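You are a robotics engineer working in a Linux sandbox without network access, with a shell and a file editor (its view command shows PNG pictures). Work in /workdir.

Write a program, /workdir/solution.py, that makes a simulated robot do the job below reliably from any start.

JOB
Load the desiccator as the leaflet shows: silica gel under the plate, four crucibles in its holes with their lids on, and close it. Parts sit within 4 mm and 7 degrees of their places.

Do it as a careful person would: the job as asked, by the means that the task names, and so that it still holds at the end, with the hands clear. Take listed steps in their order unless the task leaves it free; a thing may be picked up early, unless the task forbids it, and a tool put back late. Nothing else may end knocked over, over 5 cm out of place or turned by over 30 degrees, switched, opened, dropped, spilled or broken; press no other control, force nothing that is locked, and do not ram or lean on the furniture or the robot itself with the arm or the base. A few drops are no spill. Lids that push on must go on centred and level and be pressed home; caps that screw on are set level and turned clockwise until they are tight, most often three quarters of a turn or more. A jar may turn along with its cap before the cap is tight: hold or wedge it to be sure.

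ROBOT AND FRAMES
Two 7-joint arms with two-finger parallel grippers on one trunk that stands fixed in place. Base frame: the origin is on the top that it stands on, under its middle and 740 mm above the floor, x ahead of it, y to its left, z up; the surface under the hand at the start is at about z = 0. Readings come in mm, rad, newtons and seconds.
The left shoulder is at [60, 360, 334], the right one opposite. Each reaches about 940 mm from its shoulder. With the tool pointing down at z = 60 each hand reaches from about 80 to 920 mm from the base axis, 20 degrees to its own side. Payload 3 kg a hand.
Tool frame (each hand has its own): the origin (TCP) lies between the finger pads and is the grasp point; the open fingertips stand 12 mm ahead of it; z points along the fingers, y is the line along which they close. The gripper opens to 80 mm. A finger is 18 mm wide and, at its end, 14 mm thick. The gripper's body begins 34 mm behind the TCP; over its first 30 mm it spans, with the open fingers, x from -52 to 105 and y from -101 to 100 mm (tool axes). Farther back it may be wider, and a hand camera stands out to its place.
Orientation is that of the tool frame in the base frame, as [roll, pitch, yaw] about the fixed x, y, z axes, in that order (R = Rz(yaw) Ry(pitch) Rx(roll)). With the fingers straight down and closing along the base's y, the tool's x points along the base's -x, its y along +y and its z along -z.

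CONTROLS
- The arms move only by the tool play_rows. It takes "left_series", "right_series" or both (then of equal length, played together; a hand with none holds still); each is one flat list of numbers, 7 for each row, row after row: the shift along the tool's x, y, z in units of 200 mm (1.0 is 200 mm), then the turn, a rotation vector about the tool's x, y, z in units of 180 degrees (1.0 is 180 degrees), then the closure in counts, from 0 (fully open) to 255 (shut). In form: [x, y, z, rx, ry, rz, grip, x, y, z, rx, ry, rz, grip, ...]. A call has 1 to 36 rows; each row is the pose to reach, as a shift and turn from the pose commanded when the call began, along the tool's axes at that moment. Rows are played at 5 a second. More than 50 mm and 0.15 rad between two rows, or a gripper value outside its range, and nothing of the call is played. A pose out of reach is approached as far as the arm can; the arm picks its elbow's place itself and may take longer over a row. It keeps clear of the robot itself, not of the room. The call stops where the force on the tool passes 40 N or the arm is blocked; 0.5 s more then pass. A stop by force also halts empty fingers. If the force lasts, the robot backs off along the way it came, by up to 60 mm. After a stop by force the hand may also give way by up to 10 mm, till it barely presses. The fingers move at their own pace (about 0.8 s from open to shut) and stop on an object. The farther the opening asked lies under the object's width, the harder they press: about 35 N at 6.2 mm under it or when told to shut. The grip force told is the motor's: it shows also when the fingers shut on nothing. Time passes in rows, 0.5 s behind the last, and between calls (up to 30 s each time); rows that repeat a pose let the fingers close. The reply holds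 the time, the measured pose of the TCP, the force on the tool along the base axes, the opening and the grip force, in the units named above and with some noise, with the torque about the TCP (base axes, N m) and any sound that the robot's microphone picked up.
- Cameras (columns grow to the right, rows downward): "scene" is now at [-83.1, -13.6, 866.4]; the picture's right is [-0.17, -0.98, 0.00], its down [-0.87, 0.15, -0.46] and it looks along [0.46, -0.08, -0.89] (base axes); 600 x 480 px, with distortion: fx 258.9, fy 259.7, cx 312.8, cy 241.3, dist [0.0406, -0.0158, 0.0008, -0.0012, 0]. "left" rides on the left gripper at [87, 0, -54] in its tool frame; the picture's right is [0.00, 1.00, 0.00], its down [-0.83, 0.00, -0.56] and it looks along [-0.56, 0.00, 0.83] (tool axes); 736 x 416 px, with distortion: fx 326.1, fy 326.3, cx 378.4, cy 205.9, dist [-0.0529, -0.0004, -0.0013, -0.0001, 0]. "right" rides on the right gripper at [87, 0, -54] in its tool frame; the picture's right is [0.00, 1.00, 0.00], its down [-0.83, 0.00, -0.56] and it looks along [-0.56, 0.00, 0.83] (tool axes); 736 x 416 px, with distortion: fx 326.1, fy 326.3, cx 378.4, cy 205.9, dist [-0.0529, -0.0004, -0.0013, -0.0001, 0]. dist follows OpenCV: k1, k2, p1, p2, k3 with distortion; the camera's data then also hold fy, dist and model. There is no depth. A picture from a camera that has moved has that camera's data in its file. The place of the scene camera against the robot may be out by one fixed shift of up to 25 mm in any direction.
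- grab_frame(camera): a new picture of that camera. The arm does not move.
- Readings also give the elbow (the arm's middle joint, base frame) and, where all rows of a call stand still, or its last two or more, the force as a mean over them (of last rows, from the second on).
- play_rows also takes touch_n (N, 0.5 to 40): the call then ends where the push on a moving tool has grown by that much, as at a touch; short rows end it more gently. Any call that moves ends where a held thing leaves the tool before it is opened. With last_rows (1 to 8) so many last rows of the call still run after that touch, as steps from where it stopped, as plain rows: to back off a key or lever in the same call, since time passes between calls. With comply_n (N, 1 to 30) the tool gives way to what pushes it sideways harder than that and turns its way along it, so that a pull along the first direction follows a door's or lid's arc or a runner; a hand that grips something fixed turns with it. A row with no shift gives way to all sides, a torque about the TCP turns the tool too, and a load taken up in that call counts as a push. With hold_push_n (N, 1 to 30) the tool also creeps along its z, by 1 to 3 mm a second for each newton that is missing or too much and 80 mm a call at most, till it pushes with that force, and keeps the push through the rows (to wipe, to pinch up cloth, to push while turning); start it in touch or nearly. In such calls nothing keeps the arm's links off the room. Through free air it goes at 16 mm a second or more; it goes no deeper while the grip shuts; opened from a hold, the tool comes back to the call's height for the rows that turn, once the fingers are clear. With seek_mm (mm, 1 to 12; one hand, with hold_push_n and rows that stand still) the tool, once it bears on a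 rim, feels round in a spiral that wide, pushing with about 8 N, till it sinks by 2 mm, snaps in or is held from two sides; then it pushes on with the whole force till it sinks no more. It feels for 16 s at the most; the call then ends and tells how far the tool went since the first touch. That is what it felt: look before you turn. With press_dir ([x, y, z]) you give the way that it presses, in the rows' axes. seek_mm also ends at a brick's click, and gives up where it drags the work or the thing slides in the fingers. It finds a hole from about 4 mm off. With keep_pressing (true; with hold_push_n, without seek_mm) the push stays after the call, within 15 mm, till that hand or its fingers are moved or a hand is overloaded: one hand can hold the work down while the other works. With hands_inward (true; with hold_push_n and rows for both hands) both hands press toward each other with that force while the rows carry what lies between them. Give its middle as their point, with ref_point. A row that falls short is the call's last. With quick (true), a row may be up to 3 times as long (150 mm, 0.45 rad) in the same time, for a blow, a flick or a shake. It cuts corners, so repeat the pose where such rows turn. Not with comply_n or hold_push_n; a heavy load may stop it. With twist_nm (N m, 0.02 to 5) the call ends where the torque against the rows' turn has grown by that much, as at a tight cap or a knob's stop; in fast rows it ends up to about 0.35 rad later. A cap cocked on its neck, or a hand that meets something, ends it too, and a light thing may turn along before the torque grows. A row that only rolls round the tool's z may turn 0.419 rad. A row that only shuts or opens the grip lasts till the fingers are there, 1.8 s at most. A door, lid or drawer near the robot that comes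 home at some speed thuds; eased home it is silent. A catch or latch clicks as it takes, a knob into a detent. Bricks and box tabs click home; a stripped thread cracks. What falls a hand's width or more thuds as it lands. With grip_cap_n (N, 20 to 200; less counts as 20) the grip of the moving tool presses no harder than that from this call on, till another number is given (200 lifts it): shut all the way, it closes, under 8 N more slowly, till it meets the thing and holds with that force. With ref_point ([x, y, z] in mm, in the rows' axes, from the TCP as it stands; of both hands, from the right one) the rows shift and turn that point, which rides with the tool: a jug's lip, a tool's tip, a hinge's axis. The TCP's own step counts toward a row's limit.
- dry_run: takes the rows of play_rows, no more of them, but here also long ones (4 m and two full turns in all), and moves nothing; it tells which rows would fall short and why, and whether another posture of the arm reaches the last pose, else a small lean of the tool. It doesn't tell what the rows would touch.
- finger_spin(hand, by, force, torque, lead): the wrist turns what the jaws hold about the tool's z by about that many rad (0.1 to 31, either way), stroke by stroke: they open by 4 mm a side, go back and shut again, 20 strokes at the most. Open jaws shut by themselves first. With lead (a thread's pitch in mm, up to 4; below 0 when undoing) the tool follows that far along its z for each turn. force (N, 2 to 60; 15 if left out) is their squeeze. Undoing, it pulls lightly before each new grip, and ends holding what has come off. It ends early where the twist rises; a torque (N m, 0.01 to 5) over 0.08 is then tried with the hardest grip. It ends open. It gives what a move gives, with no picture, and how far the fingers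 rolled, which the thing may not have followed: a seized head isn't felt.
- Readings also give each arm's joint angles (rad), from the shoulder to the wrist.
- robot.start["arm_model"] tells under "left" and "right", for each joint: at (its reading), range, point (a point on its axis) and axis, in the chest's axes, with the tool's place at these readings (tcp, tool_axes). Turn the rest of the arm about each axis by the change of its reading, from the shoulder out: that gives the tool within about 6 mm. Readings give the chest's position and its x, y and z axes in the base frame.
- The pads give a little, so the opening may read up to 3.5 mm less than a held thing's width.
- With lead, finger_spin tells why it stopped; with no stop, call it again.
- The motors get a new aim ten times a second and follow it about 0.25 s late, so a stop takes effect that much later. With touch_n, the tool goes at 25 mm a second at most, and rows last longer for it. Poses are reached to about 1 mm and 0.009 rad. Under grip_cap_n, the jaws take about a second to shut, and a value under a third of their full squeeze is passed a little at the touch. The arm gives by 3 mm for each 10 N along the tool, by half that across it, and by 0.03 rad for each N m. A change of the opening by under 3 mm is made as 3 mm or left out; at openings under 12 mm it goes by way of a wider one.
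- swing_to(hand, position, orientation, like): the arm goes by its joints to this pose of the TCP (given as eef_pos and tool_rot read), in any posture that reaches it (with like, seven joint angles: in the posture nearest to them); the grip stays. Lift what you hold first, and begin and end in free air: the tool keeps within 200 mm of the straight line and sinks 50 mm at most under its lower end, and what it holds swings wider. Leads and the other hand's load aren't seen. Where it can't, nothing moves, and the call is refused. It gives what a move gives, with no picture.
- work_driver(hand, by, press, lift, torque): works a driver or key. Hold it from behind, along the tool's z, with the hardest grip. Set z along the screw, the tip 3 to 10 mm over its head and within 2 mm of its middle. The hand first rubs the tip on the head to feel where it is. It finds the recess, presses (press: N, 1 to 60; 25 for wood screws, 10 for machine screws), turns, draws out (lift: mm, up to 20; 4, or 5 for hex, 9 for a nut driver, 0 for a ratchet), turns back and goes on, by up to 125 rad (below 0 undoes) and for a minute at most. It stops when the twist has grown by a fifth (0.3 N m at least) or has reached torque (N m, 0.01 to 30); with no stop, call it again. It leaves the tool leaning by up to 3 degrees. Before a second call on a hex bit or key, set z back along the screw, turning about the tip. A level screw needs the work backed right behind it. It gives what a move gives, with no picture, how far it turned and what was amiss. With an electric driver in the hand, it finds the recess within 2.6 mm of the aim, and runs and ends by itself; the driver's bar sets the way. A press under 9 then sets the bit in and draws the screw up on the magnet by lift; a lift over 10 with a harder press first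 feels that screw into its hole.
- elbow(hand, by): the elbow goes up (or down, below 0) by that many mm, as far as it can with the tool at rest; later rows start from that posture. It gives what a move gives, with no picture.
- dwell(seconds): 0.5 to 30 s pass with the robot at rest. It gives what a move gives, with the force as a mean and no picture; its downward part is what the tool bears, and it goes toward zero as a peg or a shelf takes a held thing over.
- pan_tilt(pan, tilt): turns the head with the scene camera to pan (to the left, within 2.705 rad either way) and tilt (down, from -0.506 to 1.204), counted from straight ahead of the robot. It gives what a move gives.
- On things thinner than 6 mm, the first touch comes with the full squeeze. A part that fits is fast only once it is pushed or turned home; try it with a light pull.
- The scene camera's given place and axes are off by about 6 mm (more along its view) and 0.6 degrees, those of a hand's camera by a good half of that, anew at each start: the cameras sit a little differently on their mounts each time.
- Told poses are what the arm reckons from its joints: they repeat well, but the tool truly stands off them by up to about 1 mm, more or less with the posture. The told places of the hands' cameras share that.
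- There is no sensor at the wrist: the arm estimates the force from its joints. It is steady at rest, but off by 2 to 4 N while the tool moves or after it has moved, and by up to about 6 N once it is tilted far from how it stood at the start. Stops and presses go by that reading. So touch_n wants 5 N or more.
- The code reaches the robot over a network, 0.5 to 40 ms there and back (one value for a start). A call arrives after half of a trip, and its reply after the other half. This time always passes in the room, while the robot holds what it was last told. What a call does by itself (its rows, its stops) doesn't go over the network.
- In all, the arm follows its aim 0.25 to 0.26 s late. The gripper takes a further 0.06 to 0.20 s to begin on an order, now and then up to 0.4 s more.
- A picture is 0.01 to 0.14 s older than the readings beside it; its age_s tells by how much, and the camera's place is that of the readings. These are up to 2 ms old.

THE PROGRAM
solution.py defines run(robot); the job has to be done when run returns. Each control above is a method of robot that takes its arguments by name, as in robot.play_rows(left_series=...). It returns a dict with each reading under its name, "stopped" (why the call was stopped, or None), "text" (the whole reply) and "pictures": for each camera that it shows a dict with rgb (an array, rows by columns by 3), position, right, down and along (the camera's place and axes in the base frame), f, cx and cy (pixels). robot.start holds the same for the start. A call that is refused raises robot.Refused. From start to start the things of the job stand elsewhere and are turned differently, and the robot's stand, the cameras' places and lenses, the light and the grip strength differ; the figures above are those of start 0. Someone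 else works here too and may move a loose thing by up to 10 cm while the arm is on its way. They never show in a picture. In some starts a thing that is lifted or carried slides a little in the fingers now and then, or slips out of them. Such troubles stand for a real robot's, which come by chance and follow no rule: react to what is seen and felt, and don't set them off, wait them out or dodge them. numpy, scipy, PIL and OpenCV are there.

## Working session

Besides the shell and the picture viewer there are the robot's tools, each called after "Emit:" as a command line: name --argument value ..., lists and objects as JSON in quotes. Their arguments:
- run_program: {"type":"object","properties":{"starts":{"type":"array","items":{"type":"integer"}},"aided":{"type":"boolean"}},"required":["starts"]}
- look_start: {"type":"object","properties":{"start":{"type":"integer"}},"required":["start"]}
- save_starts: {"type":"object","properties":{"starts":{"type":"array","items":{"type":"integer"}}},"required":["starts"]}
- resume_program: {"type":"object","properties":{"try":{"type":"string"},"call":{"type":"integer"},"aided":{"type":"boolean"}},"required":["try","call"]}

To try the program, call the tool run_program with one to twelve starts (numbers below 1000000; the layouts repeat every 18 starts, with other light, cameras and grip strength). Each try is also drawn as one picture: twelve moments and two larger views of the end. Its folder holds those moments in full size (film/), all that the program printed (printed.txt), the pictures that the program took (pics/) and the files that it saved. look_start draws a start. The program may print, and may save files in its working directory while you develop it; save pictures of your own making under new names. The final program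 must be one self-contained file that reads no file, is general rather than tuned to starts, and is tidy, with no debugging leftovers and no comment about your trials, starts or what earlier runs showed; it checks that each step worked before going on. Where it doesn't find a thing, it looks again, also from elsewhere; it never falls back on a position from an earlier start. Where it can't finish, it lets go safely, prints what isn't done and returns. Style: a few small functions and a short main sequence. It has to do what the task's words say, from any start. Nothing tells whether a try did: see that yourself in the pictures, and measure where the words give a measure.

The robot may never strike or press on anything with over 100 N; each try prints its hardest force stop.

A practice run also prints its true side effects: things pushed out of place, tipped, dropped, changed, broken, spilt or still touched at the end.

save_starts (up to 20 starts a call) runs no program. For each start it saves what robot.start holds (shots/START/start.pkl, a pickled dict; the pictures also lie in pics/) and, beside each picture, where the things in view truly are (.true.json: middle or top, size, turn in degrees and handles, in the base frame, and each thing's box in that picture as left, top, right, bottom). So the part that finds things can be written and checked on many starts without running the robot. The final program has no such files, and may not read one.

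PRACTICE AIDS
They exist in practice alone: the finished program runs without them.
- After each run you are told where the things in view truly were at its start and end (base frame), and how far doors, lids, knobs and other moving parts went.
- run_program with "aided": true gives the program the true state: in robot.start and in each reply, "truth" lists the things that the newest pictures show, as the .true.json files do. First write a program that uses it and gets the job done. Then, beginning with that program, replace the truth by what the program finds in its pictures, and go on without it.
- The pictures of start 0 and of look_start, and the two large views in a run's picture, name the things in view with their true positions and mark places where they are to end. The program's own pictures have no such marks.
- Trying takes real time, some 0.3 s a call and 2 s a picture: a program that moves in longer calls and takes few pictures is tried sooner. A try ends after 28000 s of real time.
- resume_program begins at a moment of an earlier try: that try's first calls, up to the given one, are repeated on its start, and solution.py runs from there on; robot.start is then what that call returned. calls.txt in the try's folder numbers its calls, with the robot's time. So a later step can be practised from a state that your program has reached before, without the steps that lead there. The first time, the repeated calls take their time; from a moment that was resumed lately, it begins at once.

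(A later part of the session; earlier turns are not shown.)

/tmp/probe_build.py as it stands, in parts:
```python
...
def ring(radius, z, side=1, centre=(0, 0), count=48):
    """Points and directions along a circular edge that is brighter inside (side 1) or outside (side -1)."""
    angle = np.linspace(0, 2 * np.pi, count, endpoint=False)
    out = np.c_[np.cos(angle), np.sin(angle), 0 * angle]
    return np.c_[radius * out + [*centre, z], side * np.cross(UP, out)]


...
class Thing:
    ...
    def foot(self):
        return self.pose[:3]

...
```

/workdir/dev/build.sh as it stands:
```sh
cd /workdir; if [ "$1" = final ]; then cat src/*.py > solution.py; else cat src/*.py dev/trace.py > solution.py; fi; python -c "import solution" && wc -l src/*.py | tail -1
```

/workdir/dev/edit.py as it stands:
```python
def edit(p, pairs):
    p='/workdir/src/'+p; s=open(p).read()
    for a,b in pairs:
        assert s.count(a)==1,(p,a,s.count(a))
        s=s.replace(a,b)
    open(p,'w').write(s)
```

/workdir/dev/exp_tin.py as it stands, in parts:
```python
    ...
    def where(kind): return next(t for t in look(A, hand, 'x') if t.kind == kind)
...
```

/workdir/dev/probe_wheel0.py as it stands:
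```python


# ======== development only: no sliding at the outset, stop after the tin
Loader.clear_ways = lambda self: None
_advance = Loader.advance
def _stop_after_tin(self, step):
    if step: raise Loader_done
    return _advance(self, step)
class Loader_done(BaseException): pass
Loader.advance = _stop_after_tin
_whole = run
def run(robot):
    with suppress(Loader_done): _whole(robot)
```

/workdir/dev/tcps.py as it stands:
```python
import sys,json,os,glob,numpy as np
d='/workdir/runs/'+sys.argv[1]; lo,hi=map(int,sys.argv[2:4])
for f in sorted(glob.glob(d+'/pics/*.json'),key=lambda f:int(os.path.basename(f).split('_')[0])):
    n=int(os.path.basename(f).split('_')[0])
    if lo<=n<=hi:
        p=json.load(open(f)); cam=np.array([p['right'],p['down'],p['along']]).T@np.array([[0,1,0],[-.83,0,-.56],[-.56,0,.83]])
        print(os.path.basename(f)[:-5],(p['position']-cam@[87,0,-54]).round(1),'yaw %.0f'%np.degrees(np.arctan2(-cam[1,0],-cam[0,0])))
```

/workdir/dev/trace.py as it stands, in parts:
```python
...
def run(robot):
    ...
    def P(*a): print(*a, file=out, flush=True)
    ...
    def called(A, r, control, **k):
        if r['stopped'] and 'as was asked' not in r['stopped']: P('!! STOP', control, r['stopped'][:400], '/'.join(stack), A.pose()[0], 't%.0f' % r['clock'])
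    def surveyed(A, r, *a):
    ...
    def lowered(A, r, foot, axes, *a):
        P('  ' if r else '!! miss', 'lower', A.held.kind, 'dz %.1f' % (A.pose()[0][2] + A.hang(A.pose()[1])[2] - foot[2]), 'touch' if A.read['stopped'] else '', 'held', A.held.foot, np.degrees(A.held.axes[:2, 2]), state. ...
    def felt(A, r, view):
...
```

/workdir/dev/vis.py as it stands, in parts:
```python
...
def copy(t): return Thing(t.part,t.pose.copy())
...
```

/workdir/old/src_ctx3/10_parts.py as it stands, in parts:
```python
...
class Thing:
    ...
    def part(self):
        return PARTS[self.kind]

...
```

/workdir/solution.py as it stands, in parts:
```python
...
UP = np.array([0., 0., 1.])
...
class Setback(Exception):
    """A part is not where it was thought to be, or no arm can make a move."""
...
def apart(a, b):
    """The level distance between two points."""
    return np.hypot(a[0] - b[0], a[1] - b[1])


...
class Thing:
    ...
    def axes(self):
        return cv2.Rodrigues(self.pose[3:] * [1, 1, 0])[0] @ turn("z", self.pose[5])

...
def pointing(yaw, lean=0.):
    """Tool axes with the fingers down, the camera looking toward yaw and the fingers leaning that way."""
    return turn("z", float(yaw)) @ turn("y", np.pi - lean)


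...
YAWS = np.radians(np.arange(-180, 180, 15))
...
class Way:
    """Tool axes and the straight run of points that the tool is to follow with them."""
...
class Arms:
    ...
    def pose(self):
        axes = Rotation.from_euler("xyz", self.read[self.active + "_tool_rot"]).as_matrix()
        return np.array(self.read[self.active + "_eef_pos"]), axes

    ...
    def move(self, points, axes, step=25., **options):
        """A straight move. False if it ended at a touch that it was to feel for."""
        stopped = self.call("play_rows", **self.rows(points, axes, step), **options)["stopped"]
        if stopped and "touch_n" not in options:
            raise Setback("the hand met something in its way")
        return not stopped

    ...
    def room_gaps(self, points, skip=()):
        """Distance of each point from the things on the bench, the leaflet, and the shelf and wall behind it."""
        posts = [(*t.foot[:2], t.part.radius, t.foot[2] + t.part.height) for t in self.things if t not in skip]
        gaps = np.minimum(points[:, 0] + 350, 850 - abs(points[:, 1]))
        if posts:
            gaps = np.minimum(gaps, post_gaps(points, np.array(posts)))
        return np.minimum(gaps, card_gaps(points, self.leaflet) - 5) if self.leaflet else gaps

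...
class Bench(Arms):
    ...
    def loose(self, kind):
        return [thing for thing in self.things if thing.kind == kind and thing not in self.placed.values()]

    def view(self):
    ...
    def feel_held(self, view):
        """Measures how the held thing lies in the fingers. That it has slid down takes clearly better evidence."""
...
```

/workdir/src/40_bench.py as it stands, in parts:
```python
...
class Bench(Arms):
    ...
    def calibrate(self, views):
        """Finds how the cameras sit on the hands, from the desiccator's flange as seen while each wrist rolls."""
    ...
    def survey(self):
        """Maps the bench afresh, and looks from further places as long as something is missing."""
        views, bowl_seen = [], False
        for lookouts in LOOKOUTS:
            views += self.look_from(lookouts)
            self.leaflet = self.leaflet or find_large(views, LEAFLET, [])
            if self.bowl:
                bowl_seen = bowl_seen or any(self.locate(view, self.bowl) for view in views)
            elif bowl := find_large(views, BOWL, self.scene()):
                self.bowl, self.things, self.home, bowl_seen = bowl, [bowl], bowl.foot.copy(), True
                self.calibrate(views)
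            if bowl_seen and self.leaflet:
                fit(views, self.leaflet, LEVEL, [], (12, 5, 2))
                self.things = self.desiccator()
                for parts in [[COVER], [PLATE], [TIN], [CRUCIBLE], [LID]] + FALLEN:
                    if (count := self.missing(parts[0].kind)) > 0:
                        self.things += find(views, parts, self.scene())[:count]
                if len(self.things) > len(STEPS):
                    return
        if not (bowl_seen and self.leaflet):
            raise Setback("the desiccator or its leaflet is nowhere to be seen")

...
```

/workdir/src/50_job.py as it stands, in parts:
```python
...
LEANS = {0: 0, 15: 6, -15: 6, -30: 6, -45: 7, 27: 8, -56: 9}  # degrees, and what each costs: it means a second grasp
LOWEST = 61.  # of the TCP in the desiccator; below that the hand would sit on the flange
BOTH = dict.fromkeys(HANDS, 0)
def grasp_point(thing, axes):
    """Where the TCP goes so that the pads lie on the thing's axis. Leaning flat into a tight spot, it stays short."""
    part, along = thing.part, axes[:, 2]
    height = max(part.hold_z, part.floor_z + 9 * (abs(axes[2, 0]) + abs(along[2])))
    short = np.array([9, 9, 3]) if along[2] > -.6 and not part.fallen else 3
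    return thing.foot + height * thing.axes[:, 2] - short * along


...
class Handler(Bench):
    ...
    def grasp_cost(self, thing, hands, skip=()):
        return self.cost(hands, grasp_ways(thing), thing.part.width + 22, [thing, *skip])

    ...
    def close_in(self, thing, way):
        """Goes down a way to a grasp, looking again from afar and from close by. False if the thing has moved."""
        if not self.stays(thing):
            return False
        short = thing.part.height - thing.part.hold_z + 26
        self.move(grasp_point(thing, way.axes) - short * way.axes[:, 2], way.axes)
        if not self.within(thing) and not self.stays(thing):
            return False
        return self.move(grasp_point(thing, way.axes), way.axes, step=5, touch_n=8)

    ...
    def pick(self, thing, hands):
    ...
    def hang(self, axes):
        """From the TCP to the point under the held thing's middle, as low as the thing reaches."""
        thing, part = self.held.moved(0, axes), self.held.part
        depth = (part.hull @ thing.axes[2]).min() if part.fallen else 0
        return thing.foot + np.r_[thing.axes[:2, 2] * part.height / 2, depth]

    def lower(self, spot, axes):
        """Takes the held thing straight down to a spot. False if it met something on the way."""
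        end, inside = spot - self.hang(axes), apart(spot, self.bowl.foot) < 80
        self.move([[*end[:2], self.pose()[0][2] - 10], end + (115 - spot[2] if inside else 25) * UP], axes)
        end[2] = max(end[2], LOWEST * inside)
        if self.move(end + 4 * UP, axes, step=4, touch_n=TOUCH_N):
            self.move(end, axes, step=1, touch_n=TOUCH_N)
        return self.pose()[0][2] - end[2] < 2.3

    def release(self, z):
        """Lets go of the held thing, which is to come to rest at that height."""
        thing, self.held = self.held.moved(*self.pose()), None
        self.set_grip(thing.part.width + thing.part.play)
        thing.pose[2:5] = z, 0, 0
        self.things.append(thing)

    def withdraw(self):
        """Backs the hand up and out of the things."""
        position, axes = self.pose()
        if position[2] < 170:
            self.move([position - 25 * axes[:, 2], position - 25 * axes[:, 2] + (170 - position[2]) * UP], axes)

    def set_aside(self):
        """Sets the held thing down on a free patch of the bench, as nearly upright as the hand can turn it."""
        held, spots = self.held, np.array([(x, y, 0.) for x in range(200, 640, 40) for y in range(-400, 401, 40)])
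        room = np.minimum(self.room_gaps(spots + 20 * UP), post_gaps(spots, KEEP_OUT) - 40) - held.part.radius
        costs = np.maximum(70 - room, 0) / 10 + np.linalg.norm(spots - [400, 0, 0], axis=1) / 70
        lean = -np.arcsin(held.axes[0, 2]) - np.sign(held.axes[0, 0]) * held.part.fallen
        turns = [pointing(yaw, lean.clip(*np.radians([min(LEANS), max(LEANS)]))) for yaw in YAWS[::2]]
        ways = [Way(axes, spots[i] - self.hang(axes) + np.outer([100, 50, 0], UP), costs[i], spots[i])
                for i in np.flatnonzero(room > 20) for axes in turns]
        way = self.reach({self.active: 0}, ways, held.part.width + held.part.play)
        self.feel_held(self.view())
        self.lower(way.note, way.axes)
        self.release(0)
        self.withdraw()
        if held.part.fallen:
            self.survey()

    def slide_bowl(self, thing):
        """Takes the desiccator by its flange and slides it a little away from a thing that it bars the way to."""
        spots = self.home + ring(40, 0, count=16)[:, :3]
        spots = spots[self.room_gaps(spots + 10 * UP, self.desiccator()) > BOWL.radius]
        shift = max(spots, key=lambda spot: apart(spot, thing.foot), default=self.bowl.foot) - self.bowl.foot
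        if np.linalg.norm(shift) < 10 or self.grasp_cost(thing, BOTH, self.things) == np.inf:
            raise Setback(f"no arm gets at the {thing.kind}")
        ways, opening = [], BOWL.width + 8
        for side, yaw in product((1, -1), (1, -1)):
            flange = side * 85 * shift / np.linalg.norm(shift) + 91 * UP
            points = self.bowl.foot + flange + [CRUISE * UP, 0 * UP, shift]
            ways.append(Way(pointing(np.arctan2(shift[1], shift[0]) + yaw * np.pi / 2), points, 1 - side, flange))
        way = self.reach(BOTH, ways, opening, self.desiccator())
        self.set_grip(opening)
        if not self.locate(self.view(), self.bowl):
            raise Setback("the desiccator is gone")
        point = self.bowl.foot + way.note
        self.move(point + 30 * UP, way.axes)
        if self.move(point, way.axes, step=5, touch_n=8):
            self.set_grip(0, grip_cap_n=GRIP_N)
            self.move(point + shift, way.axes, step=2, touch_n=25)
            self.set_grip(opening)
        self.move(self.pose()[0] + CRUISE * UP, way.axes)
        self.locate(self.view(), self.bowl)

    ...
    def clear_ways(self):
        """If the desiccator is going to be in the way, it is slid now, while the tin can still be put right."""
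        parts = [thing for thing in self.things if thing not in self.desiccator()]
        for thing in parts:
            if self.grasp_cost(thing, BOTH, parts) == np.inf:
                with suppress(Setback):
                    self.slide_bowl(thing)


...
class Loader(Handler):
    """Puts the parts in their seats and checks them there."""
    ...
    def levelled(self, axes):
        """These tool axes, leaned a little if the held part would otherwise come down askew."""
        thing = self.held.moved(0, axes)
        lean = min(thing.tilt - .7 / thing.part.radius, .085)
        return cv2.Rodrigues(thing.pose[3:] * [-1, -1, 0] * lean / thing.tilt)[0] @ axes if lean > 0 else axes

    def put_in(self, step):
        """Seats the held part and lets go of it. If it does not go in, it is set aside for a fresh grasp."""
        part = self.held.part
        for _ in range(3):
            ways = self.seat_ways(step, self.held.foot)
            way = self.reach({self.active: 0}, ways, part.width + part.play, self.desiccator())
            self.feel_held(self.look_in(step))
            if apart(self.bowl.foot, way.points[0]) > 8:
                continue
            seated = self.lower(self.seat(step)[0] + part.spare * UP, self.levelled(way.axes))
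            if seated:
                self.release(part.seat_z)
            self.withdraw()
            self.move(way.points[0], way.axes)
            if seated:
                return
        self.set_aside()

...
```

```bash
cd /workdir && python - <<'E'
import sys; sys.path.insert(0,'dev')
from edit import edit
edit('40_bench.py',[('''                self.bowl, self.things, self.home, bowl_seen = bowl, [bowl], bowl.foot.copy(), True
                self.calibrate(views)
''','''                self.bowl, self.things, bowl_seen = bowl, [bowl], True
                self.calibrate(views)
                self.home = bowl.foot.copy()
''')])
edit('50_job.py',[('ring(40, 0, count=16)','ring(44, 0, count=16)'),('np.linalg.norm(shift) < 10 or','np.linalg.norm(shift) < 5 or'),
('''            if self.grasp_cost(thing, BOTH, parts) == np.inf:
''','''            if self.grasp_cost(thing, BOTH, parts) > CRAMPED:
'''),
('''LOWEST = 61.''','''CRAMPED = 18  # the cost of a grasp that leaves the hand hardly any room
LOWEST = 61.''')])
E
bash dev/build.sh; diff -r old/src_ctx9b src | grep -c '^[<>]'
```

```text
 1229 total
26
```

Emit:
run_program --starts '[8000,8018,8036,8054,8072,7028]' --aided true

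```text
start 8000: the program ran to its end; ended at 477 s after 349 calls; force stops 0; side effects: none; picture: runs/064_start8000/film.png
truly, at the start (base frame, mm): glass desiccator middle [251.0, -141.0, 46.0], turned -88.0 degrees; silica gel tin middle [181.0, 46.0, 12.0], turned -49.0 degrees; porcelain plate middle [449.0, 113.0, 24.0], turned 178.0 degrees; crucible middle [398.0, -16.0, 19.0], turned 137.0 degrees; crucible lid middle [521.0, -129.0, 12.0], turned -2.0 degrees; crucible middle [611.0, 198.0, 19.0], turned -92.0 degrees; crucible lid middle [423.0, -145.0, 12.0], turned 131.0 degrees; crucible middle [223.0, 174.0, 19.0], turned 64.0 degrees; crucible lid middle [269.0, -374.0, 12.0], turned -91.0 degrees; crucible middle [313.0, 256.0, 19.0], turned 126.0 degrees; crucible lid middle [175.0, -294.0, 12.0], turned 39.0 degrees; desiccator lid middle [441.0, -363.0, 38.0], turned 93.0 degrees; leaflet middle [684.0, -88.0, 133.0], turned -93.0 degrees
truly, at the end (base frame, mm): glass desiccator middle [265.0, -100.0, 46.0], turned -90.0 degrees; porcelain plate middle [263.0, -100.0, 66.0], turned 89.0 degrees; crucible lid middle [295.0, -133.0, 75.0], turned 101.0 degrees; crucible lid middle [230.0, -67.0, 75.0], turned -109.0 degrees; crucible middle [296.0, -68.0, 51.0], turned 125.0 degrees; crucible lid middle [296.0, -69.0, 75.0], turned 165.0 degrees; crucible lid middle [229.0, -133.0, 75.0], turned -143.0 degrees; desiccator lid middle [265.0, -100.0, 130.0], turned 153.0 degrees
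The desiccator is loaded and closed.

start 8018: the program ran to its end; ended at 528 s after 391 calls; force stops 0; side effects: none; picture: runs/064_start8018/film.png
truly, at the start (base frame, mm): glass desiccator middle [251.0, -141.0, 46.0], turned -88.0 degrees; silica gel tin middle [182.0, 46.0, 12.0], turned -49.0 degrees; porcelain plate middle [449.0, 113.0, 24.0], turned 178.0 degrees; crucible middle [398.0, -16.0, 19.0], turned 137.0 degrees; crucible lid middle [521.0, -129.0, 12.0], turned -2.0 degrees; crucible middle [611.0, 198.0, 19.0], turned -92.0 degrees; crucible lid middle [423.0, -145.0, 12.0], turned 131.0 degrees; crucible middle [223.0, 174.0, 19.0], turned 64.0 degrees; crucible lid middle [269.0, -374.0, 12.0], turned -91.0 degrees; crucible middle [313.0, 256.0, 19.0], turned 126.0 degrees; crucible lid middle [175.0, -294.0, 12.0], turned 39.0 degrees; desiccator lid middle [441.0, -363.0, 38.0], turned 93.0 degrees; leaflet middle [684.0, -88.0, 133.0], turned -93.0 degrees; bottle cap middle [925.0, -592.0, 197.0], turned -102.0 degrees; reagent bottle middle [925.0, -592.0, 139.0], turned -102.0 degrees
truly, at the end (base frame, mm): glass desiccator middle [265.0, -100.0, 46.0], turned -90.0 degrees; porcelain plate middle [265.0, -100.0, 66.0], turned 92.0 degrees; crucible lid middle [299.0, -131.0, 75.0], turned 105.0 degrees; crucible lid middle [231.0, -68.0, 75.0], turned -108.0 degrees; crucible middle [297.0, -66.0, 51.0], turned 126.0 degrees; crucible lid middle [297.0, -66.0, 75.0], turned 165.0 degrees; crucible lid middle [233.0, -133.0, 75.0], turned -136.0 degrees; desiccator lid middle [266.0, -100.0, 130.0], turned 123.0 degrees
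The desiccator is loaded and closed.

start 8036: the program ran to its end; ended at 525 s after 389 calls; force stops 0; side effects: none; picture: runs/064_start8036/film.png
truly, at the start (base frame, mm): glass desiccator middle [251.0, -141.0, 46.0], turned -88.0 degrees; silica gel tin middle [182.0, 46.0, 12.0], turned -49.0 degrees; porcelain plate middle [449.0, 113.0, 24.0], turned 178.0 degrees; crucible middle [398.0, -16.0, 19.0], turned 137.0 degrees; crucible lid middle [521.0, -129.0, 12.0], turned -2.0 degrees; crucible middle [611.0, 198.0, 19.0], turned -92.0 degrees; crucible lid middle [423.0, -145.0, 12.0], turned 131.0 degrees; crucible middle [223.0, 174.0, 19.0], turned 64.0 degrees; crucible lid middle [269.0, -374.0, 12.0], turned -91.0 degrees; crucible middle [313.0, 256.0, 19.0], turned 126.0 degrees; crucible lid middle [175.0, -294.0, 12.0], turned 39.0 degrees; desiccator lid middle [441.0, -363.0, 38.0], turned 93.0 degrees; leaflet middle [684.0, -88.0, 133.0], turned -93.0 degrees
truly, at the end (base frame, mm): glass desiccator middle [266.0, -100.0, 46.0], turned -89.0 degrees; porcelain plate middle [265.0, -102.0, 66.0], turned 90.0 degrees; crucible lid middle [299.0, -135.0, 75.0], turned 100.0 degrees; crucible lid middle [232.0, -69.0, 75.0], turned -108.0 degrees; crucible middle [298.0, -69.0, 50.0], turned 127.0 degrees; crucible lid middle [298.0, -69.0, 75.0], turned 164.0 degrees; crucible lid middle [232.0, -134.0, 75.0], turned -141.0 degrees; desiccator lid middle [265.0, -101.0, 130.0], turned 123.0 degrees
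The desiccator is loaded and closed.

start 8054: the program ran to its end; ended at 567 s after 408 calls; force stops 1, the hardest at 169 N; side effects: none; picture: runs/064_start8054/film.png
truly, at the start (base frame, mm): glass desiccator middle [251.0, -141.0, 46.0], turned -88.0 degrees; silica gel tin middle [182.0, 46.0, 12.0], turned -49.0 degrees; porcelain plate middle [449.0, 113.0, 24.0], turned 178.0 degrees; crucible middle [398.0, -16.0, 19.0], turned 137.0 degrees; crucible lid middle [521.0, -129.0, 12.0], turned -2.0 degrees; crucible middle [611.0, 198.0, 19.0], turned -92.0 degrees; crucible lid middle [423.0, -145.0, 12.0], turned 131.0 degrees; crucible middle [223.0, 174.0, 19.0], turned 64.0 degrees; crucible lid middle [269.0, -374.0, 12.0], turned -91.0 degrees; crucible middle [313.0, 256.0, 19.0], turned 126.0 degrees; crucible lid middle [175.0, -294.0, 12.0], turned 39.0 degrees; desiccator lid middle [441.0, -363.0, 38.0], turned 93.0 degrees; leaflet middle [684.0, -88.0, 133.0], turned -93.0 degrees
truly, at the end (base frame, mm): glass desiccator middle [290.0, -11.0, 46.0], turned -89.0 degrees; porcelain plate middle [289.0, -12.0, 66.0], turned -178.0 degrees; crucible lid middle [322.0, 22.0, 75.0], turned -150.0 degrees; crucible lid middle [256.0, 19.0, 75.0], turned -77.0 degrees; crucible middle [255.0, 20.0, 51.0], turned 51.0 degrees; crucible lid middle [258.0, -46.0, 75.0], turned -14.0 degrees; crucible lid middle [324.0, -45.0, 75.0], turned -81.0 degrees; desiccator lid middle [290.0, -12.0, 130.0], turned 167.0 degrees
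The desiccator is loaded and closed.

start 8072: the program ran to its end; ended at 545 s after 399 calls; force stops 0; side effects: none; picture: runs/064_start8072/film.png
truly, at the start (base frame, mm): glass desiccator middle [251.0, -141.0, 46.0], turned -88.0 degrees; silica gel tin middle [182.0, 46.0, 12.0], turned -49.0 degrees; porcelain plate middle [449.0, 113.0, 24.0], turned 178.0 degrees; crucible middle [398.0, -16.0, 19.0], turned 137.0 degrees; crucible lid middle [521.0, -129.0, 12.0], turned -2.0 degrees; crucible middle [611.0, 198.0, 19.0], turned -92.0 degrees; crucible lid middle [423.0, -145.0, 12.0], turned 131.0 degrees; crucible middle [223.0, 174.0, 19.0], turned 64.0 degrees; crucible lid middle [269.0, -374.0, 12.0], turned -91.0 degrees; crucible middle [313.0, 256.0, 19.0], turned 126.0 degrees; crucible lid middle [175.0, -294.0, 12.0], turned 39.0 degrees; desiccator lid middle [441.0, -363.0, 38.0], turned 93.0 degrees; leaflet middle [684.0, -88.0, 133.0], turned -93.0 degrees
truly, at the end (base frame, mm): glass desiccator middle [266.0, -100.0, 46.0], turned -90.0 degrees; porcelain plate middle [265.0, -102.0, 66.0], turned 89.0 degrees; crucible lid middle [298.0, -135.0, 75.0], turned 95.0 degrees; crucible lid middle [233.0, -69.0, 75.0], turned -107.0 degrees; crucible middle [299.0, -69.0, 50.0], turned 127.0 degrees; crucible lid middle [299.0, -69.0, 75.0], turned -116.0 degrees; crucible lid middle [232.0, -134.0, 75.0], turned -145.0 degrees; desiccator lid middle [266.0, -100.0, 130.0], turned 123.0 degrees
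The desiccator is loaded and closed.

start 7028: the program ran to its end; ended at 472 s after 334 calls; force stops 0; side effects: none; picture: runs/064_start7028/film.png
truly, at the start (base frame, mm): glass desiccator middle [251.0, -141.0, 46.0], turned -88.0 degrees; silica gel tin middle [182.0, 46.0, 12.0], turned -49.0 degrees; porcelain plate middle [449.0, 113.0, 24.0], turned 178.0 degrees; crucible middle [398.0, -16.0, 19.0], turned 137.0 degrees; crucible lid middle [521.0, -129.0, 12.0], turned -2.0 degrees; crucible middle [611.0, 198.0, 19.0], turned -92.0 degrees; crucible lid middle [423.0, -145.0, 12.0], turned 131.0 degrees; crucible middle [223.0, 174.0, 19.0], turned 64.0 degrees; crucible lid middle [269.0, -374.0, 12.0], turned -91.0 degrees; crucible middle [313.0, 256.0, 19.0], turned 126.0 degrees; crucible lid middle [175.0, -294.0, 12.0], turned 39.0 degrees; desiccator lid middle [441.0, -363.0, 38.0], turned 93.0 degrees; leaflet middle [684.0, -88.0, 133.0], turned -93.0 degrees
truly, at the end (base frame, mm): glass desiccator middle [265.0, -102.0, 46.0], turned -89.0 degrees; porcelain plate middle [264.0, -102.0, 66.0], turned 91.0 degrees; crucible lid middle [297.0, -134.0, 75.0], turned 103.0 degrees; crucible lid middle [230.0, -70.0, 75.0], turned -108.0 degrees; crucible middle [297.0, -68.0, 51.0], turned 125.0 degrees; crucible lid middle [297.0, -69.0, 75.0], turned 165.0 degrees; crucible lid middle [231.0, -135.0, 75.0], turned -141.0 degrees; desiccator lid middle [265.0, -102.0, 130.0], turned 123.0 degrees
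The desiccator is loaded and closed.
```

```bash
cd /workdir; cp old/final_23of24.py solution.py; cut -c1-420 runs/064_start8054/out.txt | head -40; python dev/tcps.py 064_start8054 50 150; for s in 8000 8018 8036 8072 7028; do echo == $s; grep '!!' runs/064_start$s/out.txt | cut -c1-200; done
```

```text
mounts [-4.  -1.2  0.7  0.2 -0.   0.4] [ 5.5  2.3 -2.1 -0.2  0.3  0. ]
survey t65 12 pic 11 call 51  []
!! slid lid [ 175.  -294.1    0. ] [ 265.3 -101.5    0. ] (array([-0.7,  0.5,  0. ]), 0)
!! STOP play_rows stopped in row 4 (left hand): the force on the tool passed its limit at 169 N (the readings are from after the stop); the commanded pose is now the measured one fetch/pick:tin/close_in:tin [180.6  45.2 104.2] t102
!! Setback the hand met something in its way fetch/pick:tin/close_in:tin [180.6  45.2 104.2] t102 pic 14 call 69
survey t132 12 pic 20 call 97  []
pick tin [181.6  46.4   0. ] r lean -30 w56.1 t161
   lower tin dz 0.0  held [-10.9  -1.2  24. ] [28.1  0.9] (array([-0.2, -0.2,  0.6]), 0)
pick tin [519.4 278.1   0. ] l lean 0 w56.7 t192
   lower tin dz 28.3  held [ 0.4  0.6 26.6] [-0.2 -0.5] (array([-0.2, -0.1,  0.3]), 0)
   sits 0 tin [-0.5  0.5  0. ] tilt 0 true [0. 1.] 0 pic 28
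   sits 0 tin [-0.5  0.5  0. ] tilt 0 true [0. 1.] 0 pic 29
pick plate [448.4 112.8   0. ] l lean 0 w17.4 t226
   lower plate dz -0.1  held [-0.7  0.7 42.3] [-0.2 -0.3] (array([-0.8,  0.4,  0.6]), 0)
   sits 1 plate [ 0.5 -0.4  0. ] tilt 0 true [1. 0.] 0 pic 33
pick crucible [311.8 257.1   0. ] r lean -0 w38.4 t260
   lower crucible dz -0.7  held [-1.   0.7 35. ] [ 2.8 -2.6] (array([-0.9,  0.5,  1. ]), 1)
   sits 2 crucible [-0.  -0.3  0. ] tilt 0 true [-0.5 -1. ] 1 pic 37
pick crucible [223.4 173.8   0. ] r lean -0 w37.8 t289
   lower crucible dz 0.6 touch held [-1.3 -1.1 34.5] [1.1 0.9] (array([ 1. , -0.5, -0.4]), 0)
   sits 3 crucible [ 0.5 -0.3  0. ] tilt 0 true [ 0.1 -0.4] 0 pic 41
pick crucible [611.  196.9   0. ] l lean -0 w37.5 t321
   lower crucible dz -0.1  held [-0.8  0.5 35.4] [ 1.1 -0.3] (array([-0.1,  0.4,  1. ]), 0)
   sits 4 crucible [0.4 0.4 0. ] tilt 0 true [0.  0.4] 1 pic 45
pick crucible [397.9 -17.    0. ] l lean -30 w38.4 t354
   lower crucible dz 0.4  held [-15.5   0.6  31.2] [29. -0.] (array([1.5, 0.2, 1.1]), 0)
pick crucible [480.6  -0.6   0. ] l lean 0 w37.5 t379
   lower crucible dz 0.7  held [ 0.   0.3 33.6] [0.3 0.3] (array([0.1, 0.1, 0.1]), 0)
   sits 5 crucible [-0.5  0.3  0. ] tilt 0 true [0.6 0. ] 0 pic 52
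pick lid [ 521.7 -129.4    0. ] l lean -0 w10.8 t411
   lower lid dz -0.4  held [-0.6  0.2 24.5] [ 1.7 -0.2] (array([ 0.1, -0.6,  1.5]), 0)
   sits 6 lid [ 0.2 -0.5  0. ] tilt 0 true [ 0. -1.] 0 pic 59
pick lid [ 422.1 -146.     0. ] l lean -0 w10.8 t437
   lower lid dz -0.1  held [-0.2 -0.1 23.9] [ 2.5 -0.1] (array([0.4, 0.4, 0. ]), 0)
   sits 7 lid [ 0.6 -1.3  0. ] tilt 0 true [ 1. -1.] 0 pic 63
pick lid [ 269.5 -374.9    0. ] l lean -0 w10.8 t467
   lower lid dz 0.4  held [ 0.9 -0.  24.6] [2.2 0.4] (array([-0.5,  1. ,  1.8]), 0)
   sits 8 lid [0.7 0.1 0. ] tilt 0 true [1. 0.] 1 pic 67
pick lid [ 173.5 -295.8    0. ] l lean 27 w10.5 t499
   lower lid dz 0.2  held [10.7 -0.6 23.8] [-25.8   0.4] (array([-2.1, -0.9,  0.7]), 0)
054_left [ 250.  -147.7  234.3] yaw 129
057_left [ 250.3 -148.8  234.8] yaw -116
061_left [ 251.2 -147.9  234.3] yaw -2
068_left [284.3 -63.8 210.8] yaw -22
077_left [300.1 -23.9 211.6] yaw -23
082_left [181.4  44.8 145.9] yaw -90
092_left [400.3 300.2 400.1] yaw 0
096_left [419.8 418.6 400.6] yaw -90
100_left [519.7 299.9 399.5] yaw -180
108_right [ 400.2 -299.4  400.2] yaw -0
112_right [ 419.6 -418.5  399.9] yaw 90
116_right [ 518.6 -299.1  399.9] yaw -180
120_right [288.2 -10.2 234.7] yaw 165
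126_right [150.   53.8  76.4] yaw 165
128_right [165.4  51.6  48.7] yaw 165
137_right [518.  279.7 125. ] yaw -150
== 8000
!! slid lid [ 174.5 -293.7    0. ] [264.9 -99.7   0. ] (array([-0.1,  0.3,  0. ]), 0)
== 8018
!! slid lid [ 175.5 -293.4    0. ] [264.8 -99.    0. ] (array([-0.2,  1. ,  0. ]), 0)
!! no sits 0 tin [-2.5  0.4  0. ] tilt 0 true [-2.  1.] 0 pic 18
!! Refused it found no way there; nothing moved centre:tin/set_aside/reach/call [265.6 -99.  235.3] t156 pic 22 call 111
!! centred [-0.  -0.2  6. ]
!! Refused it found no way there; nothing moved put_in/reach/call [ 155.7 -103.6  341.3] t212 pic 31 call 157
== 8036
!! slid lid [ 174.8 -294.6    0. ] [265.5 -99.5   0. ] (array([-0.5,  0.5,  0. ]), 0)
!! close_in tin [180.6  46.2   0. ] None pic 15
!! close_in tin [119.3  21.3   0. ] None pic 16
== 8072
!! slid lid [ 175.3 -293.9    0. ] [266.5 -99.5   0. ] (array([0.5, 0.5, 0. ]), 0)
!! no sits 7 lid [ 2.1 -1.3  0. ] tilt 0 true [ 2. -1.] 2 pic 53
== 7028
!! slid lid [ 174.8 -293.9    0. ] [ 265.1 -101.6    0. ] (array([0.1, 0.4, 0. ]), 0)
```

View /workdir/runs/064_start8054/film.png

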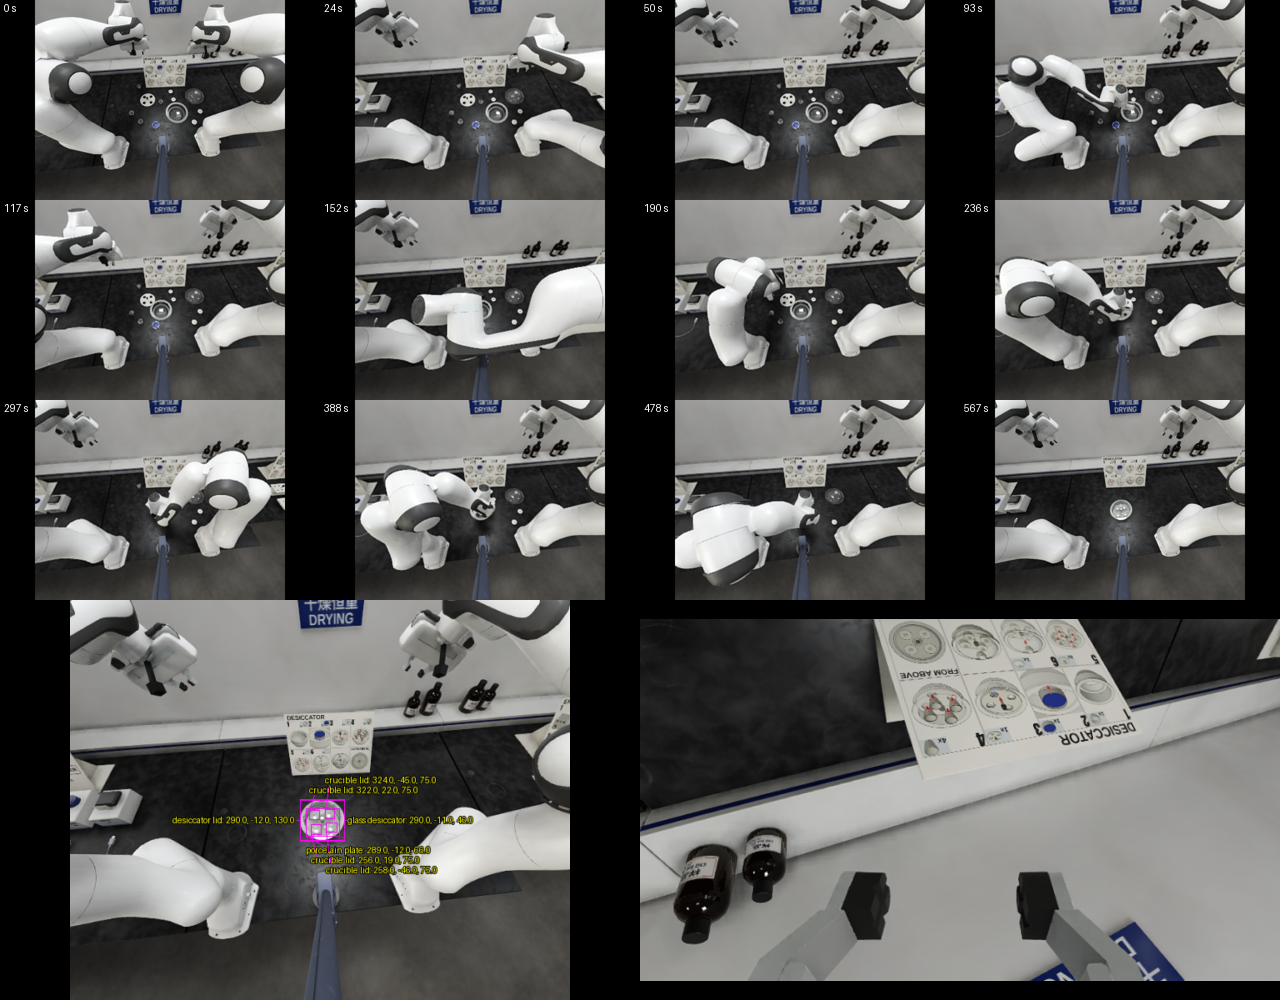

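```bash
cd /workdir && cp -r src old/src_ctx9c && python - <<'E'
import sys; sys.path.insert(0,'dev')
from edit import edit
edit('50_job.py',[
('''        self.move(grasp_point(thing, way.axes) - short * way.axes[:, 2], way.axes)
''','''        if not self.move(grasp_point(thing, way.axes) - short * way.axes[:, 2], way.axes, step=5, touch_n=12):
            raise Setback(f"something has come to stand in the way to the {thing.kind}")
'''),
('''        """Takes the held thing straight down to a spot. False if it met something on the way."""
        end, inside = spot - self.hang(axes), apart(spot, self.bowl.foot) < 80
        self.move([[*end[:2], self.pose()[0][2] - 10], end + (115 - spot[2] if inside else 25) * UP], axes)
''','''        """Takes the held thing straight down to a spot, feeling its way. Gives how far short of there it stopped."""
        end, inside = spot - self.hang(axes), apart(spot, self.bowl.foot) < 80
        self.move([[*end[:2], self.pose()[0][2] - 10], end + (115 - spot[2]) * UP], axes)
'''),
('''        return self.pose()[0][2] - end[2] < 2.3
''','''        return self.pose()[0][2] - end[2]
'''),
('np.outer([100, 50, 0], UP), costs[i]','np.outer([125, 60, 0], UP), costs[i]'),
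('''        way = self.reach({self.active: 0}, ways, held.part.width + held.part.play)
        self.feel_held(self.view())
        self.lower(way.note, way.axes)
        self.release(0)
''','''        while True:
            way = self.reach({self.active: 0}, ways, held.part.width + held.part.play)
            self.feel_held(self.view())
            if self.lower(way.note, way.axes) < 20:
                break
            self.move(way.points[0], way.axes)
            ways = [other for other in ways if apart(other.note, way.note) > 200]  # that patch is no longer free
        self.release(0)
'''),
('''part.spare * UP, self.levelled(way.axes))
''','''part.spare * UP, self.levelled(way.axes)) < 2.3
''')])
s=open('dev/trace.py').read()
s=s.replace("P('  ' if r else '!! miss', 'lower'","P('  ' if r < 2.3 else '!! miss', 'lower'")
s=s.replace("""        if r['stopped'] and 'as was asked' not in r['stopped']:""","""        if r['stopped'] and k.get('touch_n', 0) == 12: P('!! guard', A.read[A.active + '_force'], r['stopped'][:200])
        if r['stopped'] and 'as was asked' not in r['stopped']:""")
open('dev/trace.py','w').write(s)
E
cat > dev/probe_guard.py <<'E'


# ======== development only: the map has the desiccator far from where it stands, so the hand comes down on it
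_fetch = Loader.fetch
def _blind(A, part, step):
    if hasattr(A, 'blinded'): return _fetch(A, part, step)
    A.blinded, true = True, A.bowl.foot.copy()
    tin = A.loose('tin')[0]
    A.pick(tin, BOTH)
    # set the tin down right beside the desiccator, with the gripper's long side clear of it
    ways = []
    for yaw in YAWS:
        spot = true + 150 * np.array([np.cos(yaw), np.sin(yaw), 0])
        if A.room_gaps(spot[None] + 20 * UP)[0] > 45:
            ways += [Way(pointing(y), spot - A.hang(pointing(y)) + np.outer([125, 60, 0], UP), 0, spot) for y in (yaw + np.pi, yaw)]
    way = A.reach({A.active: 0}, ways, 70)
    A.lower(way.note, way.axes); A.release(0); A.withdraw()
    tin = A.loose('tin')[0]
    heading = np.arctan2(*(true - tin.foot)[1::-1])
    keep = YAWS.copy(); YAWS[:] = heading + np.pi / 2 * np.where(np.arange(len(YAWS)) % 2, 1, -1)
    A.bowl.foot[:2] = 900, 0
    try: A.pick(tin, BOTH)
    finally: A.bowl.foot[:] = true; YAWS[:] = keep
Loader.fetch = _blind
_aside, _put = Loader.set_aside, Loader.put_in
def _put_blind(A, step):
    if hasattr(A, 'blinded2'): return _put(A, step)
    A.blinded2, true = True, A.bowl.foot.copy()
    gaps = A.room_gaps
    def fake(points, skip=()):  # the first patch chosen lies under the desiccator's flange
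        if points.ndim == 2 and len(points) == 11 * 21 and (points[:, 2] == 20).all():
            near = abs(np.hypot(*(points - true)[:, :2].T) - 100) < 15
            return np.where(near, 500, np.minimum(gaps(points, skip), 60))
        return gaps(points, [*skip, A.bowl])
    A.room_gaps = fake; A.bowl.foot[:2] = 900, 0
    reach = A.reach
    def once(*a, **k):
        try: return reach(*a, **k)
        finally:
            if A.__dict__.pop('second', None): A.bowl.foot[:] = true
            A.second = True
    def lower(*a):
        del A.lower; r = A.lower(*a); A.bowl.foot[:] = true; del A.room_gaps; return r
    A.lower = lower
    A.set_aside()
Loader.put_in = _put_blind
E
cat src/*.py dev/probe_guard.py dev/probe_wheel0.py dev/trace.py > solution.py; python -c "import solution"; awk 'length>120' src/*.py
```

```text
(no output)
```

Emit:
run_program --starts '[8101,8102,8105,8111]' --aided true

```text
start 8101: the program ran to its end; ended at 345 s after 224 calls; force stops 0; side effects: none; picture: runs/065_start8101/film.png
truly, at the start (base frame, mm): glass desiccator middle [367.0, -38.0, 46.0], turned 97.0 degrees; silica gel tin middle [150.0, 70.0, 12.0], turned 70.0 degrees; porcelain plate middle [463.0, 192.0, 24.0], turned 123.0 degrees; crucible middle [188.0, 157.0, 19.0], turned 2.0 degrees; crucible lid middle [178.0, -99.0, 12.0], turned -138.0 degrees; crucible middle [272.0, 312.0, 19.0], turned -144.0 degrees; crucible lid middle [304.0, -482.0, 12.0], turned -14.0 degrees; crucible middle [481.0, 349.0, 19.0], turned 78.0 degrees; crucible lid middle [198.0, -270.0, 12.0], turned 66.0 degrees; crucible middle [459.0, 417.0, 19.0], turned -11.0 degrees; crucible lid middle [322.0, -263.0, 12.0], turned -85.0 degrees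; desiccator lid middle [455.0, -265.0, 38.0], turned 90.0 degrees; leaflet middle [695.0, -118.0, 133.0], turned -86.0 degrees; bottle cap middle [925.0, -492.0, 197.0], turned -102.0 degrees
truly, at the end (base frame, mm): glass desiccator middle [367.0, -38.0, 46.0], turned 97.0 degrees; silica gel tin middle [367.0, -37.0, 18.0], turned 175.0 degrees; porcelain plate middle [463.0, 192.0, 24.0], turned 123.0 degrees; crucible middle [279.0, 120.0, 19.0], turned 166.0 degrees; crucible lid middle [178.0, -99.0, 12.0], turned -138.0 degrees; crucible middle [272.0, 312.0, 19.0], turned -144.0 degrees; crucible lid middle [304.0, -482.0, 12.0], turned -14.0 degrees; crucible middle [481.0, 349.0, 19.0], turned 78.0 degrees; crucible lid middle [198.0, -270.0, 12.0], turned 66.0 degrees; crucible middle [459.0, 417.0, 19.0], turned -11.0 degrees; crucible lid middle [322.0, -263.0, 12.0], turned -85.0 degrees; desiccator lid middle [455.0, -265.0, 38.0], turned 90.0 degrees; leaflet middle [695.0, -118.0, 133.0], turned -86.0 degrees

start 8102: the program ran to its end; ended at 211 s after 146 calls; force stops 0; side effects: none; picture: runs/065_start8102/film.png
truly, at the start (base frame, mm): glass desiccator middle [496.0, -159.0, 46.0], turned -68.0 degrees; silica gel tin middle [484.0, 73.0, 12.0], turned -78.0 degrees; porcelain plate middle [258.0, 101.0, 24.0], turned -169.0 degrees; crucible middle [213.0, -77.0, 19.0], turned 138.0 degrees; crucible lid middle [674.0, -96.0, 12.0], turned 159.0 degrees; crucible middle [123.0, 130.0, 19.0], turned 94.0 degrees; crucible lid middle [803.0, 171.0, 12.0], turned -53.0 degrees; crucible middle [126.0, -206.0, 19.0], turned 123.0 degrees; crucible lid middle [777.0, -197.0, 12.0], turned -26.0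 degrees; crucible middle [96.0, -107.0, 19.0], turned -120.0 degrees; crucible lid middle [811.0, -44.0, 12.0], turned 173.0 degrees; desiccator lid middle [653.0, 81.0, 38.0], turned 180.0 degrees; leaflet middle [412.0, 353.0, 133.0], turned -3.0 degrees
truly, at the end (base frame, mm): glass desiccator middle [496.0, -159.0, 46.0], turned -68.0 degrees; silica gel tin middle [494.0, -159.0, 18.0], turned 133.0 degrees; porcelain plate middle [258.0, 101.0, 24.0], turned -169.0 degrees; crucible middle [213.0, -77.0, 19.0], turned 138.0 degrees; crucible lid middle [674.0, -96.0, 12.0], turned 159.0 degrees; crucible middle [123.0, 130.0, 19.0], turned 94.0 degrees; crucible lid middle [803.0, 171.0, 12.0], turned -53.0 degrees; crucible middle [126.0, -206.0, 19.0], turned 123.0 degrees; crucible middle [96.0, -107.0, 19.0], turned -120.0 degrees; crucible lid middle [811.0, -44.0, 12.0], turned 173.0 degrees; desiccator lid middle [653.0, 81.0, 38.0], turned 180.0 degrees

start 8105: the program ran to its end; ended at 215 s after 150 calls; force stops 0; side effects: none; picture: runs/065_start8105/film.png
truly, at the start (base frame, mm): glass desiccator middle [349.0, -54.0, 46.0], turned 83.0 degrees; silica gel tin middle [177.0, 140.0, 12.0], turned 71.0 degrees; porcelain plate middle [407.0, 196.0, 24.0], turned 85.0 degrees; crucible middle [206.0, 232.0, 19.0], turned -29.0 degrees; crucible lid middle [521.0, 47.0, 12.0], turned -5.0 degrees; crucible middle [283.0, 132.0, 19.0], turned -6.0 degrees; crucible lid middle [136.0, 6.0, 12.0], turned -77.0 degrees; crucible middle [628.0, 264.0, 19.0], turned 28.0 degrees; crucible lid middle [419.0, -397.0, 12.0], turned -175.0 degrees; crucible middle [219.0, 306.0, 19.0], turned -19.0 degrees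; crucible lid middle [126.0, -190.0, 12.0], turned -108.0 degrees; desiccator lid middle [455.0, -265.0, 38.0], turned 90.0 degrees; leaflet middle [690.0, -95.0, 133.0], turned -91.0 degrees
truly, at the end (base frame, mm): glass desiccator middle [349.0, -54.0, 46.0], turned 83.0 degrees; silica gel tin middle [349.0, -55.0, 18.0], turned 116.0 degrees; porcelain plate middle [407.0, 196.0, 24.0], turned 85.0 degrees; crucible middle [206.0, 232.0, 19.0], turned -29.0 degrees; crucible lid middle [521.0, 47.0, 12.0], turned -5.0 degrees; crucible middle [283.0, 132.0, 19.0], turned -6.0 degrees; crucible lid middle [136.0, 6.0, 12.0], turned -77.0 degrees; crucible middle [628.0, 264.0, 19.0], turned 28.0 degrees; crucible lid middle [419.0, -397.0, 12.0], turned -175.0 degrees; crucible middle [219.0, 306.0, 19.0], turned -19.0 degrees; crucible lid middle [126.0, -190.0, 12.0], turned -108.0 degrees; desiccator lid middle [455.0, -265.0, 38.0], turned 90.0 degrees; leaflet middle [690.0, -95.0, 133.0], turned -91.0 degrees

start 8111: the program ran to its end; ended at 213 s after 148 calls; force stops 0; side effects: none; picture: runs/065_start8111/film.png
truly, at the start (base frame, mm): glass desiccator middle [345.0, -96.0, 46.0], turned 83.0 degrees; silica gel tin middle [100.0, 142.0, 12.0], turned 41.0 degrees; porcelain plate middle [429.0, 123.0, 24.0], turned 95.0 degrees; crucible middle [543.0, -52.0, 19.0], turned -83.0 degrees; crucible lid middle [167.0, -150.0, 12.0], turned 163.0 degrees; crucible middle [361.0, 257.0, 19.0], turned -60.0 degrees; crucible lid middle [283.0, -314.0, 12.0], turned 126.0 degrees; crucible middle [524.0, 310.0, 19.0], turned -97.0 degrees; crucible lid middle [237.0, -509.0, 12.0], turned -2.0 degrees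; crucible middle [264.0, 73.0, 19.0], turned 102.0 degrees; crucible lid middle [208.0, -356.0, 12.0], turned 104.0 degrees; desiccator lid middle [455.0, -322.0, 38.0], turned 90.0 degrees; leaflet middle [702.0, -81.0, 133.0], turned -91.0 degrees
truly, at the end (base frame, mm): glass desiccator middle [345.0, -96.0, 46.0], turned 83.0 degrees; silica gel tin middle [344.0, -96.0, 18.0], turned 86.0 degrees; porcelain plate middle [429.0, 123.0, 24.0], turned 95.0 degrees; crucible middle [543.0, -52.0, 19.0], turned -83.0 degrees; crucible lid middle [167.0, -150.0, 12.0], turned 163.0 degrees; crucible middle [361.0, 257.0, 19.0], turned -60.0 degrees; crucible lid middle [283.0, -314.0, 12.0], turned 126.0 degrees; crucible middle [524.0, 310.0, 19.0], turned -97.0 degrees; crucible lid middle [237.0, -509.0, 12.0], turned -2.0 degrees; crucible middle [264.0, 73.0, 19.0], turned 102.0 degrees; crucible lid middle [208.0, -356.0, 12.0], turned 104.0 degrees; desiccator lid middle [455.0, -322.0, 38.0], turned 90.0 degrees; leaflet middle [702.0, -81.0, 133.0], turned -91.0 degrees
```

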